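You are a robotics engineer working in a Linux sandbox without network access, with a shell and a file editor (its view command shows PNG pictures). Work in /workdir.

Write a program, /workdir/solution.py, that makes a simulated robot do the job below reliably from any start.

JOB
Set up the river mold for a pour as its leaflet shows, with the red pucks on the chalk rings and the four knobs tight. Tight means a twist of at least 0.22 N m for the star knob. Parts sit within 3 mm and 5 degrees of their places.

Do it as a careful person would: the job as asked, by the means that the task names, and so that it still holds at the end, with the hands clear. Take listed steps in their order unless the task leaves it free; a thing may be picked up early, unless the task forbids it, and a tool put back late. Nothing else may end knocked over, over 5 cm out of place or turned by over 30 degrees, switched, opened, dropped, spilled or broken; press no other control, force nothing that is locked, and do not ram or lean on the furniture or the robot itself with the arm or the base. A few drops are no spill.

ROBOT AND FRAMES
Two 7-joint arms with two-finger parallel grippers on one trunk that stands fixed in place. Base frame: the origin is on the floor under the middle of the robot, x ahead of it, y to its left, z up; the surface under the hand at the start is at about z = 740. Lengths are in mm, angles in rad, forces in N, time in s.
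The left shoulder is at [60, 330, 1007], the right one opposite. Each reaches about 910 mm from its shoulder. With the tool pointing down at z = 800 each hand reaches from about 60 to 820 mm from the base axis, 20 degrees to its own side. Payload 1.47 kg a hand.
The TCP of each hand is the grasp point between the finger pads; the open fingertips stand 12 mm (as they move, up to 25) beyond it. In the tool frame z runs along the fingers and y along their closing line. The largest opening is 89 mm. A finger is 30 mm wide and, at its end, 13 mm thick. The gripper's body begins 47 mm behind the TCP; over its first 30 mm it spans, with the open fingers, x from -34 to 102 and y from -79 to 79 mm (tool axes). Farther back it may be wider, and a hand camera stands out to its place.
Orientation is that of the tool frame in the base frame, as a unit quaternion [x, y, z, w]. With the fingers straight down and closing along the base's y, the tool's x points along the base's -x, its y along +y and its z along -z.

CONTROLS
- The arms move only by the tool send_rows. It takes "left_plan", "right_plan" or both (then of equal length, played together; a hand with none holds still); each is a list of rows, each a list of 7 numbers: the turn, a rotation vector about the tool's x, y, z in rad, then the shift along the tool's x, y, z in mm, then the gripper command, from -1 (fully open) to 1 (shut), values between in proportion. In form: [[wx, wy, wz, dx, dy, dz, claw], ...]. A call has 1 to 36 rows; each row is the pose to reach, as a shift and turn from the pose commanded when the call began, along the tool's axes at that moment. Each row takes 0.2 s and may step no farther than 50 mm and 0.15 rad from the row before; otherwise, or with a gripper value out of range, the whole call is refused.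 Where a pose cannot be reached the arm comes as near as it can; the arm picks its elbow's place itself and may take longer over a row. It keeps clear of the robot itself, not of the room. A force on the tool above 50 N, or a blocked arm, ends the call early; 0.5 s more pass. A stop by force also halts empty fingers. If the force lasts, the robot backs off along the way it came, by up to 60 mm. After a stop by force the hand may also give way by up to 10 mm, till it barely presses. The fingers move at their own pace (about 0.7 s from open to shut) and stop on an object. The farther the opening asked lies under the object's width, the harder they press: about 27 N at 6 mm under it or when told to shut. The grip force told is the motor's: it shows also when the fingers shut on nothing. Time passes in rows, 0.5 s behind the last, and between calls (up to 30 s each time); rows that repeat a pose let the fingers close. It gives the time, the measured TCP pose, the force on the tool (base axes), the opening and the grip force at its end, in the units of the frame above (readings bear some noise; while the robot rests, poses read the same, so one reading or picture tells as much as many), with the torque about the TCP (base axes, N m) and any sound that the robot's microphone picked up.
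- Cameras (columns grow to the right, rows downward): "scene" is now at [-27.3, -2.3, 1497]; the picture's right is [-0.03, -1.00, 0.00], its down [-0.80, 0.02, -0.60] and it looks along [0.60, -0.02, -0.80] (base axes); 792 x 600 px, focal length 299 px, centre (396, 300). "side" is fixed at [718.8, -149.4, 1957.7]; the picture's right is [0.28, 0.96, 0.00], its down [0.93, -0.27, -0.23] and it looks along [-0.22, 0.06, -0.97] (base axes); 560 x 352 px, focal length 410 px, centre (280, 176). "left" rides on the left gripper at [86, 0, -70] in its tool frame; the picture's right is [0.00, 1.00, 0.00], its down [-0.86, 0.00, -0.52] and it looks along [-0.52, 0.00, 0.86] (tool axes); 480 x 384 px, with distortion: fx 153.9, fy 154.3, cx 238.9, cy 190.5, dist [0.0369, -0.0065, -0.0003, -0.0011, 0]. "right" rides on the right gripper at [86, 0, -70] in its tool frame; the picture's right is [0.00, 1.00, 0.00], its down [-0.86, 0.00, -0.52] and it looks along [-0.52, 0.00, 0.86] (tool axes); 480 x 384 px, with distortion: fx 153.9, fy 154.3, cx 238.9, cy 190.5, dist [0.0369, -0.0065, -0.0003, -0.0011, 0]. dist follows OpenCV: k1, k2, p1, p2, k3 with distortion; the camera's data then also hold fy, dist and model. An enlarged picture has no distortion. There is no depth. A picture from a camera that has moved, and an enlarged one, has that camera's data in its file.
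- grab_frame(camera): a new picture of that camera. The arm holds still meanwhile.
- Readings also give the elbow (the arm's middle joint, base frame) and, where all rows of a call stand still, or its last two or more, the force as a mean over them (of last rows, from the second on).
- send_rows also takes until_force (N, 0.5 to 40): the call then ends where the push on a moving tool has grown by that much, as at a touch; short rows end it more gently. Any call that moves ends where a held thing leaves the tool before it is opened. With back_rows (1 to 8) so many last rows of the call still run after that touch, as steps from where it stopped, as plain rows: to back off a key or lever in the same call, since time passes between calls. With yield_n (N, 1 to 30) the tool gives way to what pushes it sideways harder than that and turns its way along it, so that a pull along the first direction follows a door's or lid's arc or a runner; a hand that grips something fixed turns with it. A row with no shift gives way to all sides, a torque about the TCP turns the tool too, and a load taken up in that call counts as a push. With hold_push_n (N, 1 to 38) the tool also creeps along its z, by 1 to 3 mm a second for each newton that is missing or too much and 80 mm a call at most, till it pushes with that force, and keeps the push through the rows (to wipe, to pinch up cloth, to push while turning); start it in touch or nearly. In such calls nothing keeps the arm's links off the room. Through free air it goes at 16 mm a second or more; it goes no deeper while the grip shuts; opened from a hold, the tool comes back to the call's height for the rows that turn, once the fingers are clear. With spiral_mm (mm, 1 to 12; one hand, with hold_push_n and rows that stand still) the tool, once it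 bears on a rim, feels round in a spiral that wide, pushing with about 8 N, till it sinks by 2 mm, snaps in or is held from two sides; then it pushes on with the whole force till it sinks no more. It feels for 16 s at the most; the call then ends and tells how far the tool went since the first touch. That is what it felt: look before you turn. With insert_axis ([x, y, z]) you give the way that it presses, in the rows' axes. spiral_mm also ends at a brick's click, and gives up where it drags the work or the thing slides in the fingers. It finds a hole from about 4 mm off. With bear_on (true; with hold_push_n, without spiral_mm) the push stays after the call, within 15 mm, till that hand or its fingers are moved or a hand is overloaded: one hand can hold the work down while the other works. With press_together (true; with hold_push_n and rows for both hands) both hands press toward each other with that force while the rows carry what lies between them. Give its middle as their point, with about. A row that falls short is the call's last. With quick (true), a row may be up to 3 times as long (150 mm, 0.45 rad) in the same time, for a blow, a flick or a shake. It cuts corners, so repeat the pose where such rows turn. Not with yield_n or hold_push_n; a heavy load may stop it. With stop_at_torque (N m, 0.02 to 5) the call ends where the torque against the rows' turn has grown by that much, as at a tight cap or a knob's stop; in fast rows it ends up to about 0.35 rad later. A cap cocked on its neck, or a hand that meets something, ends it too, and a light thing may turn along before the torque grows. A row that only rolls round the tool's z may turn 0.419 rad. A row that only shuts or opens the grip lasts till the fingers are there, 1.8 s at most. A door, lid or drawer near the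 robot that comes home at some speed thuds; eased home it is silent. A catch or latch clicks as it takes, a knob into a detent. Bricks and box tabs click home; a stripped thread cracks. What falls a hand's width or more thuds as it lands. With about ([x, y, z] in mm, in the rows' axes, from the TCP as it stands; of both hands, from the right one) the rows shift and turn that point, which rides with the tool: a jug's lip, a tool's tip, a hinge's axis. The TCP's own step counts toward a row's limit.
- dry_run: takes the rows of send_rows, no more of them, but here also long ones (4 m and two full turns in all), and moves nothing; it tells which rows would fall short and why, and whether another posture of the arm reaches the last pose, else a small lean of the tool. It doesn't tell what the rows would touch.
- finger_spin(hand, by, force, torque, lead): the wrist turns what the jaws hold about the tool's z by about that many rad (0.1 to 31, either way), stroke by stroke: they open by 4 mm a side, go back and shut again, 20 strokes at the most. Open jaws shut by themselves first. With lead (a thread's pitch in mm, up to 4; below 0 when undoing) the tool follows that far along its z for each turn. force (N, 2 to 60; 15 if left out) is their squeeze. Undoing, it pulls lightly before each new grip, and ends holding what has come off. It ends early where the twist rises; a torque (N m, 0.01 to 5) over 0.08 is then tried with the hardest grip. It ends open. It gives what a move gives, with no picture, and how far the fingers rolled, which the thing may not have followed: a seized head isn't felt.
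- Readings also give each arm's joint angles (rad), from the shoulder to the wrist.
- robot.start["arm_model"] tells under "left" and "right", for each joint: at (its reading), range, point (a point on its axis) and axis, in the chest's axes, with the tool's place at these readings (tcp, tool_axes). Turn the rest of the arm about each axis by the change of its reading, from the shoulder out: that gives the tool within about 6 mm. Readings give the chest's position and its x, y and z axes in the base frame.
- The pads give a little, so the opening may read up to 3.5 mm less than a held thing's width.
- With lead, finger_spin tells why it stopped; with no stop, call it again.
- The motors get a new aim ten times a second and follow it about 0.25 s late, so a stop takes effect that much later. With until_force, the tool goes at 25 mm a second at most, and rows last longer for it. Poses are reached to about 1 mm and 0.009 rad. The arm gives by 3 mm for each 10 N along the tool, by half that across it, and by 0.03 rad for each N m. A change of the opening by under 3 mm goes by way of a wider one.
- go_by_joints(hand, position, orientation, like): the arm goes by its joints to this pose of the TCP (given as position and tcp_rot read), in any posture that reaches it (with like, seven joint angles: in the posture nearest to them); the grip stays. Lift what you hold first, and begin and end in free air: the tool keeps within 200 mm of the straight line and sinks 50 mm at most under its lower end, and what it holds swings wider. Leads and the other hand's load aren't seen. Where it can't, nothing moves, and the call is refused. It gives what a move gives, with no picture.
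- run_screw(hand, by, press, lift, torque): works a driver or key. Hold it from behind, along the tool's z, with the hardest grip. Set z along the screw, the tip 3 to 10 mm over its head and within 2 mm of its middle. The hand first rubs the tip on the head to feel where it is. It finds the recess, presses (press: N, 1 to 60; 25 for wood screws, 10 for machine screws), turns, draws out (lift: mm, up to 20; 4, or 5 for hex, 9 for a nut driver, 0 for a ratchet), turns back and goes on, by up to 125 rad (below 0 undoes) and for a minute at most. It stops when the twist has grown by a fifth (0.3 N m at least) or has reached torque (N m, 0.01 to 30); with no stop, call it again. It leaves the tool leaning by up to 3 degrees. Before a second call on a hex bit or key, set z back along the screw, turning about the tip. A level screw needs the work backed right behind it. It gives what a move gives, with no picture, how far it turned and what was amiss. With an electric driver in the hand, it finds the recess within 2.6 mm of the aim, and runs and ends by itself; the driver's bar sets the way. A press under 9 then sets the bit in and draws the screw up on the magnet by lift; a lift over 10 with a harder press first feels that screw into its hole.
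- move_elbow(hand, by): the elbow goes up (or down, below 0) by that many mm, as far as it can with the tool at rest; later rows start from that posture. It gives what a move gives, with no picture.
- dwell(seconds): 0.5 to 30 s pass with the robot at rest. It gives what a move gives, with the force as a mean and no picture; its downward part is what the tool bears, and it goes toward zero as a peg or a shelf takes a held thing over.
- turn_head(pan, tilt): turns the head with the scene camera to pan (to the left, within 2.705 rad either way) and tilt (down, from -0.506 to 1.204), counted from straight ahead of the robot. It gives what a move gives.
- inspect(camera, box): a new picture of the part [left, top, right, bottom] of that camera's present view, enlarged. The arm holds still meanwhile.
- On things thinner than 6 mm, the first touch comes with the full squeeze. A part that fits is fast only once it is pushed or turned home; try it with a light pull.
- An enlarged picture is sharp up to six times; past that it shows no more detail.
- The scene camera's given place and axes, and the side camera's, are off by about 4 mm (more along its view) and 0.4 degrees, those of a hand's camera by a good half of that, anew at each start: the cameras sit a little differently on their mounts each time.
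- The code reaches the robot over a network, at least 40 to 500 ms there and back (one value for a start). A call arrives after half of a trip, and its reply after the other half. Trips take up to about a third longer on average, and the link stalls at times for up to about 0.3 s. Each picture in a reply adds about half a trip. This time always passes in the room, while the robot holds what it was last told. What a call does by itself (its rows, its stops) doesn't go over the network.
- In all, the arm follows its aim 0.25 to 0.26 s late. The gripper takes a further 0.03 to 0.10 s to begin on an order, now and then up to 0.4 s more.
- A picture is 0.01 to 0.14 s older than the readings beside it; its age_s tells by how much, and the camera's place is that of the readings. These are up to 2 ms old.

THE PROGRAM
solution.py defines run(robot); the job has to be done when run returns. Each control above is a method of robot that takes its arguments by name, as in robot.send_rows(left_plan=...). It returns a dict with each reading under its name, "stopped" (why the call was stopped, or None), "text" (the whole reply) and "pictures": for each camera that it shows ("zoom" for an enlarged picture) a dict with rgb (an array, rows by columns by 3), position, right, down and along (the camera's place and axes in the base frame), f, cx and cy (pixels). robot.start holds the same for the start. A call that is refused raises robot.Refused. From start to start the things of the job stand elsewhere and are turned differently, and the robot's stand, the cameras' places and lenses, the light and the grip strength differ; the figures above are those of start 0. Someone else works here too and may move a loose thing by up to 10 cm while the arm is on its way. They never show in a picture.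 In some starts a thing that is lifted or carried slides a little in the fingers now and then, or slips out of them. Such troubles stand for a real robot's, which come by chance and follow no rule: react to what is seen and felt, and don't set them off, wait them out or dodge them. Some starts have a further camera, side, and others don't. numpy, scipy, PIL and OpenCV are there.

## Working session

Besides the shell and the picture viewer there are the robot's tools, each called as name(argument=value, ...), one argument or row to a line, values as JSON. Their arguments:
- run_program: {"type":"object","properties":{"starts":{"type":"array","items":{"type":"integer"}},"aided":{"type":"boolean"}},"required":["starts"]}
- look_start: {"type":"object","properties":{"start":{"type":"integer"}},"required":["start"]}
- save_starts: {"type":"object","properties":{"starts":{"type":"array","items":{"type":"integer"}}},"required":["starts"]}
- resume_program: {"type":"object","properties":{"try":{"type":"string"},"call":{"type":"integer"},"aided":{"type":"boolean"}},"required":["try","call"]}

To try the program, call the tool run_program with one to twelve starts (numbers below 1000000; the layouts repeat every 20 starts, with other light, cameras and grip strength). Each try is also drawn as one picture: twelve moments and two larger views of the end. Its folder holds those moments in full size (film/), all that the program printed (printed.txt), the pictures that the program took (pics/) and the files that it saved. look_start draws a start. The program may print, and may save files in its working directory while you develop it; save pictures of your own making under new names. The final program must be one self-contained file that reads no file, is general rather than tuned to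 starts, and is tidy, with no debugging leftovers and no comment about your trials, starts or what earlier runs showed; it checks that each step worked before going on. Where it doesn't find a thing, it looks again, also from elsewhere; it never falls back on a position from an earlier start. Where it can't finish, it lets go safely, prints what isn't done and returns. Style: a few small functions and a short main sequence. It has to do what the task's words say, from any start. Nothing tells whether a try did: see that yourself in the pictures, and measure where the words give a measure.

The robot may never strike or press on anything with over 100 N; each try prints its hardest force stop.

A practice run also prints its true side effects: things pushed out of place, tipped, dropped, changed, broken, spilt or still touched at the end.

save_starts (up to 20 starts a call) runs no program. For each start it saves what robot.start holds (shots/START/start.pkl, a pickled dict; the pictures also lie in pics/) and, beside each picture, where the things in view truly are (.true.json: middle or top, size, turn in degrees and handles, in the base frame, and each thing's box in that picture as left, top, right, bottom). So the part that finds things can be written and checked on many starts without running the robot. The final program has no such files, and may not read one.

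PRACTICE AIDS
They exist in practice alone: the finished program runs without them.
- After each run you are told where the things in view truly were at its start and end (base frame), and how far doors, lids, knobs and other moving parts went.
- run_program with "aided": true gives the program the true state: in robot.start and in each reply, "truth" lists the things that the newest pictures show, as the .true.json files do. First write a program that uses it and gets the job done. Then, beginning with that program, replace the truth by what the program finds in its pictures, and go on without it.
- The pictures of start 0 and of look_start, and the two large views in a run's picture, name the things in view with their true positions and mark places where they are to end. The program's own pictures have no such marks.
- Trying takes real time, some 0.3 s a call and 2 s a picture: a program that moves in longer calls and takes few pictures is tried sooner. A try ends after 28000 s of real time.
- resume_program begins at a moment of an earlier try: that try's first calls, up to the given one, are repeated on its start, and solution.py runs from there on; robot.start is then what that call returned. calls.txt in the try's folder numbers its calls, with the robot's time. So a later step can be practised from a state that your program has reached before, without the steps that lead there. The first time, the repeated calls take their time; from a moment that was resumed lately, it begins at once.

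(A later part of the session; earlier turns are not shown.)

run_program(
  starts=[2,3,4,5],
  aided=true,
)

```text
start 2: the program ran to its end; ended at 838 s after 568 calls; force stops 0; side effects: none; picture: runs/013_start2/film.png
truly, at the start (base frame, mm): long mold wall middle [714.0, 167.0, 762.0], turned 87.0 degrees; short mold wall middle [623.0, 471.0, 762.0], turned -149.0 degrees; walnut slab middle [490.0, -233.0, 751.0], turned -173.0 degrees; clamp bar middle [424.0, -421.0, 748.0], turned -82.0 degrees; long mold wall middle [517.0, 230.0, 762.0], turned 0.0 degrees; short mold wall middle [530.0, 383.0, 762.0], turned -94.0 degrees; walnut slab middle [598.0, -326.0, 751.0], turned 0.0 degrees; clamp bar middle [425.0, -553.0, 748.0], turned 72.0 degrees; hold-down puck middle [489.0, 152.0, 751.0], turned 147.0 degrees; hold-down puck middle [515.0, 466.0, 751.0], turned 20.0 degrees; hold-down puck middle [378.0, 427.0, 751.0], turned -87.0 degrees; hold-down puck middle [459.0, 427.0, 751.0], turned 102.0 degrees; bubble level middle [586.0, 178.0, 747.0], turned -95.0 degrees; star knob middle [636.0, 91.0, 750.0], turned -14.0 degrees; star knob middle [332.0, -10.0, 750.0], turned 173.0 degrees; star knob middle [639.0, -133.0, 750.0], turned 103.0 degrees
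truly, at the end (base frame, mm): long mold wall middle [531.0, -29.0, 775.0], turned 90.0 degrees; short mold wall middle [465.0, -166.0, 775.0], turned 90.0 degrees; walnut slab middle [490.0, -233.0, 751.0], turned -173.0 degrees; clamp bar middle [465.0, 46.0, 811.0], turned -90.0 degrees; long mold wall middle [399.0, -30.0, 775.0], turned -90.0 degrees; short mold wall middle [465.0, 107.0, 775.0], turned -90.0 degrees; walnut slab middle [501.0, -29.0, 770.0], turned 90.0 degrees; clamp bar middle [465.0, -105.0, 811.0], turned 90.0 degrees; hold-down puck middle [565.0, -216.0, 773.0], turned 74.0 degrees; hold-down puck middle [416.0, -233.0, 773.0], turned -52.0 degrees; hold-down puck middle [509.0, 45.0, 792.0], turned -136.0 degrees; hold-down puck middle [510.0, -105.0, 792.0], turned 42.0 degrees; bubble level middle [586.0, 178.0, 747.0], turned -95.0 degrees; star knob middle [375.0, -105.0, 836.0], turned -54.0 degrees; star knob middle [555.0, 45.0, 836.0], turned 162.0 degrees; star knob middle [555.0, -105.0, 836.0], turned 90.0 degrees
ht knob 0.65 [-0.1  0.9  0.   0.   0.   2. ] 156
[715s #480] sight knob 0.64 [  1.9  -0.7   0.    0.    0.  -10.2] 157
[719s #483] at grasp [ 0.1 -0.3 -0.4 -0.4 -6.  -6.7]
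[720s #484] width 34.5
[726s #487] watch 0.61 0.63 moved [ -0.1  -0.4  -1.3  -0.1  -0.1 -11.3] 159 off [ -0.8  -0.9  36.2  -3.4   0.8 -10.8]
[730s #491] watch 0.63 0.61 moved [  0.1  -0.    0.   -0.1  -0.  -15.8] 161 off [  0.9  -0.2  11.3   4.   -0.3 -19.5]
[733s #495]    > left stopped in row 1 (left hand): touch [-0.3, -0.3, 1.0] [0.03, -0.03, -0.04]
[733s #495] watch 0.68 0.64 moved [-0.4 -0.6 -0.5 -0.1 -0.   3.7] 163 off [-0.2 -0.3  0.1  3.4  2.6  6.6]
[739s #501] check 0.63 0.65 moved [ 0.2  0.  -0.1 -0.   0.1 -5.9] 165 off [-0.  -0.3  0.1  3.3  2.6  0.7] at [373.88  45.31 846.07]
[739s #501] SAVED knob 503
[739s #501] MOVE knob right [331.05  -9.95] -> [534.17 195.31 760.  ] 6.0
[753s #509] sight knob 0.84 [ 0.2  0.1  0.   0.   0.  -9.8] 166
[759s #511] sight knob 0.71 [  0.5   0.1   0.    0.    0.  -39. ] 167
[762s #514] at grasp [ 1.1 -1.   2.1 -2.1 -1.2 -3.7]
[764s #515] width 33.7
[770s #518] watch 0.63 0.64 moved [ 0.   0.3  0.9  0.   0.  38. ] 169 off [  0.4  -0.5 123.4   1.5  -4.5  41.5]
[777s #522] watch 0.59 0.61 moved [ 0.   0.2  0.2  0.  -0.   5.3] 171 off [ 0.1  0.1  6.6 -4.8  6.5  1.3]
[780s #526] watch 0.56 0.58 moved [-0.1  0.1  0.1 -0.  -0.   7.3] 173 off [-0.5  0.3 -0.8  5.3 -4.7 11.6]
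[786s #532] check 0.68 0.64 moved [-0.6 -0.2  0.5 -0.   0.1 -6.5] 175 off [-1.   0.1 -0.3  5.2 -4.6  5.1] at [533.94 196.3  759.71]
[786s #532] SAVED knob 534
[786s #532] MOVE knob left [533.94 196.3 ] -> [554.14  45.31 846.  ] 2.6
[802s #541] sight knob 0.73 [-0.1 -1.2 -0.   2.8  6.4 -0.7] 176
[807s #543] sight knob 0.67 [0.5 0.8 0.  0.  0.  6. ] 177
[810s #546] at grasp [-1.8 -0.4 -0.7  2.  -6.  -1.9]
[812s #547] width 34.9
[817s #550] watch 0.62 0.62 moved [ 0.3 -0.3 -1.1  0.1 -0.2  0.8] 179 off [ 0.1 -0.2 37.2 -0.9 -1.5 -1.5]
[821s #554] watch 0.60 0.60 moved [ 0.2 -0.1  0.2  0.1 -0.2 -4.6] 181 off [-0.3 -0.1 10.6 -0.3  0.9 -5.7]
[824s #558]    > left stopped in row 1 (left hand): touch [-1.7, 0.6, 0.9] [0.02, 0.06, -0.01]
[824s #558] watch 0.69 0.69 moved [ 0.1  0.   0.1  0.  -0.2 -5.7] 183 off [-0.3  0.1 -0.1 -0.9  3.7 -2.3]
[830s #564] check 0.60 0.58 moved [ 0.1  0.2  0.2  0.  -0.1 -2.7] 185 off [-0.2  0.4  0.2 -0.9  3.6 -4.9] at [553.98  45.67 846.17]
[830s #564] SAVED level 566
[830s #564] GIVE UP no hand finds a way to bring a level to its place
[830s #564] SAVED end 566

start 3: the program ran to its end; ended at 673 s after 571 calls; force stops 0; side effects: none; picture: runs/013_start3/film.png
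truly, at the start (base frame, mm): long mold wall middle [505.0, 135.0, 762.0], turned 0.0 degrees; short mold wall middle [498.0, 401.0, 762.0], turned 10.0 degrees; walnut slab middle [709.0, -336.0, 751.0], turned 2.0 degrees; clamp bar middle [512.0, -489.0, 748.0], turned -97.0 degrees; long mold wall middle [592.0, 206.0, 762.0], turned 2.0 degrees; short mold wall middle [670.0, 331.0, 762.0], turned -131.0 degrees; walnut slab middle [502.0, -418.0, 751.0], turned 179.0 degrees; clamp bar middle [476.0, -581.0, 748.0], turned -75.0 degrees; hold-down puck middle [440.0, 304.0, 751.0], turned -106.0 degrees; hold-down puck middle [375.0, 398.0, 751.0], turned 81.0 degrees; hold-down puck middle [594.0, 92.0, 751.0], turned -91.0 degrees; hold-down puck middle [401.0, 173.0, 751.0], turned -170.0 degrees; bubble level middle [567.0, 271.0, 747.0], turned -170.0 degrees; star knob middle [642.0, 37.0, 750.0], turned -88.0 degrees; star knob middle [685.0, -27.0, 750.0], turned 85.0 degrees; star knob middle [610.0, -168.0, 750.0], turned -5.0 degrees
truly, at the end (base frame, mm): long mold wall middle [531.0, -80.0, 775.0], turned 90.0 degrees; short mold wall middle [465.0, -216.0, 775.0], turned -90.0 degrees; walnut slab middle [428.0, -80.0, 770.0], turned -90.0 degrees; clamp bar middle [465.0, -155.0, 811.0], turned -90.0 degrees; long mold wall middle [399.0, -80.0, 775.0], turned -90.0 degrees; short mold wall middle [465.0, 56.0, 775.0], turned -90.0 degrees; walnut slab middle [502.0, -80.0, 770.0], turned 90.0 degrees; clamp bar middle [465.0, -5.0, 811.0], turned -90.0 degrees; hold-down puck middle [420.0, -6.0, 792.0], turned -146.0 degrees; hold-down puck middle [510.0, -155.0, 792.0], turned 21.0 degrees; hold-down puck middle [510.0, -4.0,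 792.0], turned -120.0 degrees; hold-down puck middle [420.0, -155.0, 792.0], turned 160.0 degrees; bubble level middle [567.0, 271.0, 747.0], turned -170.0 degrees; star knob middle [375.0, -155.0, 836.0], turned -128.0 degrees; star knob middle [555.0, -155.0, 836.0], turned 90.0 degrees; star knob middle [555.0, -5.0, 836.0], turned 16.0 degrees
 153
[588s #490] at grasp [-0.2 -0.4  0.7  5.1 -2.4  1.9]
[590s #491] width 34.8
[595s #494] watch 0.68 0.70 moved [-2.5  0.4 -0.1  0.   0.   1.3] 155 off [-2.1  1.1 37.3  1.3 -3.6  1.3]
[598s #498] watch 0.63 0.67 moved [-0.8 -0.1 -0.6  0.   0.   4.1] 157 off [-0.9  0.1 12.1 -0.7  3.5  3.4]
[600s #502]    > left stopped in row 1 (left hand): touch [1.3, -0.4, 1.1] [-0.02, 0.03, 0.0]
[600s #502] watch 0.74 0.73 moved [  0.9   0.2   1.1  -0.1  -0.  -22.8] 159 off [ -0.6   0.4  -0.   -0.9   3.8 -18. ]
[604s #508] check 0.65 0.62 moved [ 0.2 -0.3  0.1 -0.  -0.1  0.5] 161 off [ -0.4   0.1   0.1  -0.9   3.7 -17.5] at [ 374.38 -154.5   846.09]
[604s #508] SAVED knob 510
[604s #508] MOVE knob right [ 609.34 -166.77] -> [554.52  -4.34 846.  ] 2.7
[616s #516] sight knob 0.65 [-0.9 -0.4  0.   0.   0.   4.8] 162
[621s #518] sight knob 0.71 [-0.3  0.7  0.   0.   0.   3.9] 163
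[624s #521] at grasp [ 0.1 -0.2  0.7 -0.8 -8.  -2.6]
[625s #522] width 34.3
[629s #525] watch 0.61 0.60 moved [ 1.5  0.4  0.3  0.  -0.2  0.9] 165 off [ 1.   1.6 36.9  3.1  0.8 -2.5]
[632s #529] watch 0.63 0.63 moved [ 0.   0.1  0.1 -0.  -0.2 -3.6] 167 off [ 0.  -1.1 12.4 -3.6 -1.1  1.9]
[634s #533]    > right stopped in row 1 (right hand): touch [-1.1, -0.2, 0.5] [0.02, 0.02, 0.03]
[634s #533] watch 0.69 0.68 moved [ -0.5  -0.1  -0.2   0.   -0.1 -28. ] 169 off [ -0.5  -0.1   0.   -1.2  -0.3 -25.9]
[638s #539] check 0.68 0.68 moved [  0.1   0.2  -0.1   0.1  -0.2 -11.1] 171 off [ -0.3   0.1  -0.1  -1.1  -0.4 -37. ] at [554.19  -4.24 845.91]
[638s #539] SAVED knob 541
[638s #539] MOVE knob right [684.22 -25.76] -> [ 554.74 -154.34  846.  ] 3.5
[642s #544] sight knob 0.72 [-0.4 -0.8  0.   0.   0.  10.7] 172
[646s #546] sight knob 0.73 [0.9 2.3 0.  0.  0.  4.1] 173
[649s #549] at grasp [ 0.1 -0.8  2.2 -3.6 -2.7 -1.6]
[650s #550] width 33.9
[655s #553] watch 0.61 0.62 moved [ 0.6 -0.2  2.2 -0.1 -0.   9.5] 175 off [ 0.  -0.1 38.1  2.7  2.   8.4]
[657s #557] watch 0.68 0.61 moved [-0.8 -0.2 -0.6  0.1 -0.1 -3.8] 177 off [-0.6 -0.1 11.  -0.9 -2.9 -1.8]
[659s #561]    > right stopped in row 1 (right hand): touch [0.6, -1.3, 0.2] [-0.02, -0.03, 0.0]
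[659s #561] watch 0.66 0.66 moved [-0.2 -0.1 -0.2  0.1 -0.1  6.1] 179 off [-0.4 -0.1  0.  -1.2 -3.1  4.1]
[664s #567] check 0.70 0.70 moved [ 0.3 -0.1 -0.2  0.2 -0.   3.4] 181 off [-0.2 -0.2 -0.2 -1.  -3.1  7.5] at [ 554.51 -154.25  845.82]
[664s #567] SAVED level 569
[664s #567] GIVE UP no hand finds a way to bring a level to its place
[664s #567] SAVED end 569

start 4: the program ran to its end; ended at 699 s after 609 calls; force stops 0; side effects: none; picture: runs/013_start4/film.png
truly, at the start (base frame, mm): long mold wall middle [559.0, 182.0, 762.0], turned -2.0 degrees; short mold wall middle [552.0, 320.0, 762.0], turned -96.0 degrees; walnut slab middle [512.0, -240.0, 751.0], turned -11.0 degrees; clamp bar middle [497.0, -410.0, 748.0], turned 87.0 degrees; long mold wall middle [564.0, 222.0, 762.0], turned 0.0 degrees; short mold wall middle [680.0, 351.0, 762.0], turned -26.0 degrees; walnut slab middle [540.0, -334.0, 751.0], turned 179.0 degrees; clamp bar middle [678.0, -507.0, 748.0], turned -119.0 degrees; hold-down puck middle [514.0, 400.0, 751.0], turned 162.0 degrees; hold-down puck middle [566.0, 369.0, 751.0], turned -42.0 degrees; hold-down puck middle [389.0, 337.0, 751.0], turned 169.0 degrees; hold-down puck middle [371.0, 163.0, 751.0], turned -23.0 degrees; bubble level middle [425.0, 412.0, 747.0], turned -114.0 degrees; star knob middle [721.0, 80.0, 750.0], turned 5.0 degrees; star knob middle [684.0, -20.0, 750.0], turned -71.0 degrees; star knob middle [687.0, -149.0, 750.0], turned -57.0 degrees
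truly, at the end (base frame, mm): long mold wall middle [581.0, -30.0, 775.0], turned 90.0 degrees; short mold wall middle [515.0, 107.0, 775.0], turned -90.0 degrees; walnut slab middle [552.0, -29.0, 770.0], turned 90.0 degrees; clamp bar middle [514.0, 45.0, 811.0], turned 90.0 degrees; long mold wall middle [449.0, -30.0, 775.0], turned -90.0 degrees; short mold wall middle [515.0, -166.0, 775.0], turned -90.0 degrees; walnut slab middle [478.0, -29.0, 770.0], turned -90.0 degrees; clamp bar middle [516.0, -104.0, 811.0], turned -90.0 degrees; hold-down puck middle [470.0, 46.0, 792.0], turned 121.0 degrees; hold-down puck middle [470.0, -104.0, 792.0], turned -93.0 degrees; hold-down puck middle [560.0, 46.0, 792.0], turned 138.0 degrees; hold-down puck middle [560.0, -104.0, 792.0], turned -33.0 degrees; bubble level middle [425.0, 412.0, 747.0], turned -114.0 degrees; star knob middle [425.0, -105.0, 836.0], turned -53.0 degrees; star knob middle [605.0, 45.0, 836.0], turned -54.0 degrees; star knob middle [605.0, -105.0, 836.0], turned -54.0 degrees
3
[615s #526] at grasp [ 0.8  0.  -0.9 -0.   0.   3. ]
[616s #527] width 34.7
[621s #531] watch 0.62 0.63 moved [-1.   0.6 -0.5 -0.1  0.1 -5.7] 175 off [-0.9 -0.9 36.2 -1.2 -4.6 -5.6]
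[624s #535] watch 0.67 0.64 moved [ 0.2  0.   0.2 -0.1  0.1  6. ] 177 off [-0.2 -0.2 12.2  1.7  5.   8.2]
[626s #539]    > right stopped in row 1 (right hand): touch [0.0, 0.2, 0.7] [0.02, -0.06, 0.02]
[626s #539] watch 0.73 0.59 moved [ -0.3  -0.3  -0.3  -0.   -0.1 -11.9] 179 off [ -0.4  -0.2  -0.2   2.7   3.9 -13.6]
[630s #545] check 0.67 0.67 moved [ 0.3  0.2 -0.2  0.  -0.1 -1.3] 181 off [ -0.1   0.1  -0.4   2.7   3.8 -14.8] at [424.51  44.63 845.59]
[630s #545] SAVED knob 547
[630s #545] MOVE knob right [682.96 -20.85] -> [604.62  44.83 846.  ] 3.1
[634s #550] sight knob 0.6 [  2.4  -0.    0.    0.    0.  -38.2] 182
[639s #552] sight knob 0.69 [-1.5  0.1  0.   0.   0.   5.7] 183
[642s #555] at grasp [-0.7 -0.7 -1.6 -0.6 -4.   2.2]
[643s #556] width 34.8
[647s #559] watch 0.56 0.55 moved [ 0.   0.2 -1.2 -0.1 -0.2  6.5] 185 off [-0.2  0.  35.8 -3.1 -4.   9.5]
[650s #563] watch 0.62 0.60 moved [-0.1  0.1 -0.1 -0.1 -0.2  5.6] 187 off [ 0.  -0.4 11.7 -1.5  4.9  5. ]
[652s #567]    > right stopped in row 1 (right hand): touch [0.0, 0.1, 1.0] [0.09, 0.0, -0.03]
[652s #567] watch 0.68 0.67 moved [-0.3 -0.  -0.  -0.1 -0.3 -0.1] 189 off [-0.4  0.  -0.1  9.6  1.4 -3.2]
[656s #573] check 0.63 0.63 moved [ 0.  -0.  -0.1 -0.1 -0.1  2.8] 191 off [-0.4 -0.  -0.2  9.6  1.2 -0.4] at [604.24  44.82 845.77]
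[656s #573] SAVED knob 575
[656s #573] MOVE knob left [719.61  79.84] -> [ 424.84 -105.43  846.  ] 3.2
[668s #581] sight knob 0.69 [  0.5   0.3   0.    0.    0.  -24.1] 192
[673s #583] sight knob 0.66 [ 1.7 -0.1  0.   0.   0.  -9. ] 193
[676s #586] at grasp [-0.9 -0.1  0.3  2.7 -0.8 -5. ]
[677s #587] width 35.1
[683s #591] watch 0.62 0.65 moved [ -0.3   0.4   0.3   0.    0.1 151.7] 195 off [  0.3  -0.1  38.1  -2.6  -0.9 151. ]
[685s #595] watch 0.74 0.74 moved [  0.3  -0.3   0.3   0.2   0.1 -13.4] 197 off [-0.8 -1.  11.3  0.3  1.6 -9.8]
[687s #599]    > left stopped in row 1 (left hand): touch [-0.4, 0.1, 1.0] [-0.09, 0.01, 0.03]
[687s #599] watch 0.76 0.76 moved [ 0.2 -0.   0.4 -0.1 -0.1  5.2] 199 off [-0.5  0.2 -0.1 -2.   3.6  0.7]
[691s #605] check 0.71 0.71 moved [ 0.1  0.   0.   0.  -0.1  4.1] 201 off [-0.4  0.2 -0.  -2.   3.6  4.9] at [ 424.48 -105.18  845.98]
[691s #605] SAVED level 607
[691s #605] GIVE UP no hand finds a way to bring a level to its place
[691s #605] SAVED end 607

start 5: the program ran to its end; ended at 681 s after 589 calls; force stops 0; side effects: none; picture: runs/013_start5/film.png
truly, at the start (base frame, mm): long mold wall middle [507.0, 114.0, 762.0], turned 0.0 degrees; short mold wall middle [475.0, 213.0, 762.0], turned -83.0 degrees; walnut slab middle [456.0, -285.0, 751.0], turned -6.0 degrees; clamp bar middle [449.0, -456.0, 748.0], turned -95.0 degrees; long mold wall middle [472.0, 157.0, 762.0], turned 2.0 degrees; short mold wall middle [680.0, 365.0, 762.0], turned -53.0 degrees; walnut slab middle [517.0, -380.0, 751.0], turned 175.0 degrees; clamp bar middle [545.0, -584.0, 748.0], turned -140.0 degrees; hold-down puck middle [425.0, 371.0, 751.0], turned 167.0 degrees; hold-down puck middle [380.0, 291.0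, 751.0], turned 121.0 degrees; hold-down puck middle [592.0, 232.0, 751.0], turned -37.0 degrees; hold-down puck middle [356.0, 352.0, 751.0], turned -168.0 degrees; bubble level middle [575.0, 381.0, 747.0], turned -54.0 degrees; star knob middle [642.0, -300.0, 750.0], turned 1.0 degrees; star knob middle [627.0, -96.0, 750.0], turned 160.0 degrees; star knob middle [610.0, -21.0, 750.0], turned -115.0 degrees
truly, at the end (base frame, mm): long mold wall middle [531.0, -80.0, 775.0], turned 90.0 degrees; short mold wall middle [465.0, -216.0, 775.0], turned -90.0 degrees; walnut slab middle [502.0, -78.0, 770.0], turned 90.0 degrees; clamp bar middle [465.0, -5.0, 811.0], turned -90.0 degrees; long mold wall middle [399.0, -80.0, 775.0], turned -90.0 degrees; short mold wall middle [465.0, 57.0, 775.0], turned -90.0 degrees; walnut slab middle [428.0, -79.0, 770.0], turned -90.0 degrees; clamp bar middle [465.0, -154.0, 811.0], turned -90.0 degrees; hold-down puck middle [420.0, -5.0, 792.0], turned 117.0 degrees; hold-down puck middle [511.0, -153.0, 792.0], turned 81.0 degrees; hold-down puck middle [509.0, -4.0, 792.0], turned -66.0 degrees; hold-down puck middle [421.0, -155.0, 792.0], turned 132.0 degrees; bubble level middle [575.0, 381.0, 747.0], turned -54.0 degrees; star knob middle [555.0, -155.0, 836.0], turned 18.0 degrees; star knob middle [555.0, -5.0, 836.0], turned -125.0 degrees; star knob middle [375.0, -5.0, 836.0], turned -125.0 degrees
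97s #513]    > left stopped in row 1 (left hand): touch [-0.9, 0.2, 0.9] [0.02, 0.01, 0.03]
[597s #513] watch 0.74 0.74 moved [-0.1 -0.1 -0.1 -0.   0.1  0.9] 167 off [-0.   0.2  5.  -0.3 -4.9 -1.1]
[604s #517] watch 0.76 0.76 moved [ 0.  -0.1 -0.2 -0.1 -0.1  9.3] 169 off [-0.3 -0.4 -0.1 -0.4  3.3 16. ]
[606s #521]    > left stopped in row 1 (left hand): touch [-0.6, -1.0, 1.0] [-0.02, 0.03, 0.01]
[606s #521] watch 0.76 0.76 moved [-0.  -0.1 -0.  -0.1 -0.1 -0.5] 171 off [-0.2 -0.6 -0.1  3.   3.9  6.7]
[610s #527] check 0.71 0.71 moved [ 0.3  0.3 -0.1  0.   0.   1.5] 173 off [ 0.1 -0.3 -0.2  3.   3.9  8.2] at [373.9   -5.21 845.82]
[610s #527] SAVED knob 529
[610s #527] MOVE knob right [625.12 -96.09] -> [554.13  -4.91 846.  ] 2.8
[621s #535] sight knob 0.62 [  0.7   2.6   0.    0.    0.  -39.5] 174
[626s #537] sight knob 0.72 [-0.3 -0.8  0.   0.   0.  37.5] 175
[628s #540] at grasp [-1.   0.   1.5  2.   6.  -4.8]
[630s #541] width 34.7
[636s #544] watch 0.75 0.73 moved [ -0.7   0.6   1.1   0.1  -0.3 -12.9] 177 off [ -1.1   0.2  37.7   0.   -3.3 -12.1]
[639s #548] watch 0.70 0.70 moved [ 0.4  0.1  0.4  0.1 -0.1 -0. ] 179 off [-0.1 -0.5 12.4  1.4  4.8 -4.3]
[641s #552]    > right stopped in row 1 (right hand): touch [0.0, 0.1, 0.0] [-0.05, 0.04, 0.01]
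[641s #552] watch 0.65 0.64 moved [-0.1 -0.1 -0.   0.1 -0.2  1.4] 181 off [-0.3  0.1 -0.2 -2.5 -1.8  6.2]
[645s #558] check 0.65 0.65 moved [ 0.1 -0.1  0.1  0.1 -0.3  2.4] 183 off [-0.2  0.1 -0.1 -2.4 -2.1  8.7] at [553.92  -4.82 845.93]
[645s #558] SAVED knob 560
[645s #558] MOVE knob right [ 626.67 -153.11] -> [ 374.26 -155.06  846.  ] 3.8
[651s #563] sight knob 0.56 [  0.3  -0.5   0.    0.    0.  -17.1] 184
[655s #565] sight knob 0.74 [ 0.1  1.1  0.   0.   0.  23.3] 185
[658s #568] at grasp [ 0.9 -1.3  0.1  4.3 -5.8  9.9]
[659s #569] width 33.6
[666s #572] watch 0.70 0.70 moved [-2.  -2.3 -0.3  0.1 -0.  32. ] 187 off [-1.5 -3.3 36.7  2.2 -2.2 34.9]
[668s #576] watch 0.74 0.74 moved [-0.1 -0.2 -0.2  0.  -0.   1.3] 189 off [ 0.1 -0.1 12.1 -3.2 -2.3  1.4]
[671s #580]    > right stopped in row 1 (right hand): touch [-0.3, -0.8, -0.3] [-0.05, -0.02, 0.01]
[671s #580] watch 0.76 0.77 moved [-0.2 -0.3 -0.3 -0.1  0.  19.3] 191 off [-0.5 -0.4  0.1  1.9  4.2 20.2]
[675s #586] check 0.68 0.68 moved [ 0.1  0.2 -0.1 -0.  -0.   0.6] 193 off [-0.4 -0.2  0.   1.9  4.2 20.8] at [ 373.91 -154.74  846.01]
[675s #586] SAVED level 588
[675s #586] GIVE UP no hand finds a way to bring a level to its place
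[675s #586] SAVED end 588
```

```bash
cd /workdir; ls; ls tries 2>/dev/null | tail -20; cat build.sh; wc -l src/*; cat dev/log.sh
```

```text
__pycache__
build.sh
dev
pics
runs
shots
solution.py
src
start0
#!/bin/bash
# build.sh [stages] [state.pkl] [extra.py] -> solution.py with debug lines
cd /workdir/src
cat a_geom.py dbg.py b_vision.py c_arm.py d_bench.py e_*.py f_*.py > ../solution.py
echo "STAGES = ${1:-9}" >> ../solution.py
if [ -n "$2" ] && [ "$2" != "-" ]; then python3 -c "
import sys,zlib,base64,glob
print('RESUME =',repr(base64.b64encode(zlib.compress(open(glob.glob('/workdir/runs/'+sys.argv[1])[0],'rb').read())).decode()))" "$2" >> ../solution.py; else echo "RESUME = None" >> ../solution.py; fi
[ -n "$3" ] && cat "$3" >> ../solution.py
python3 -m py_compile ../solution.py && wc -l ../solution.py
  191 src/a_geom.py
  194 src/b_vision.py
  164 src/c_arm.py
  202 src/d_bench.py
   36 src/dbg.py
  168 src/e_1plan.py
  156 src/e_2handle.py
   50 src/f_main.py
   18 src/x1.py
 1179 total
#!/bin/bash
grep -v -e SAVED -e search /workdir/runs/$1*/printed.txt | sed 's/stopped in row//; s/; the commanded pose is now the measured one//; s/  */ /g; s/the left tool went since the first touch/went/; s/the right tool went since the first touch/went/; s/it sank and bears again, or is held from two sides/sank/' | cut -c1-200
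```

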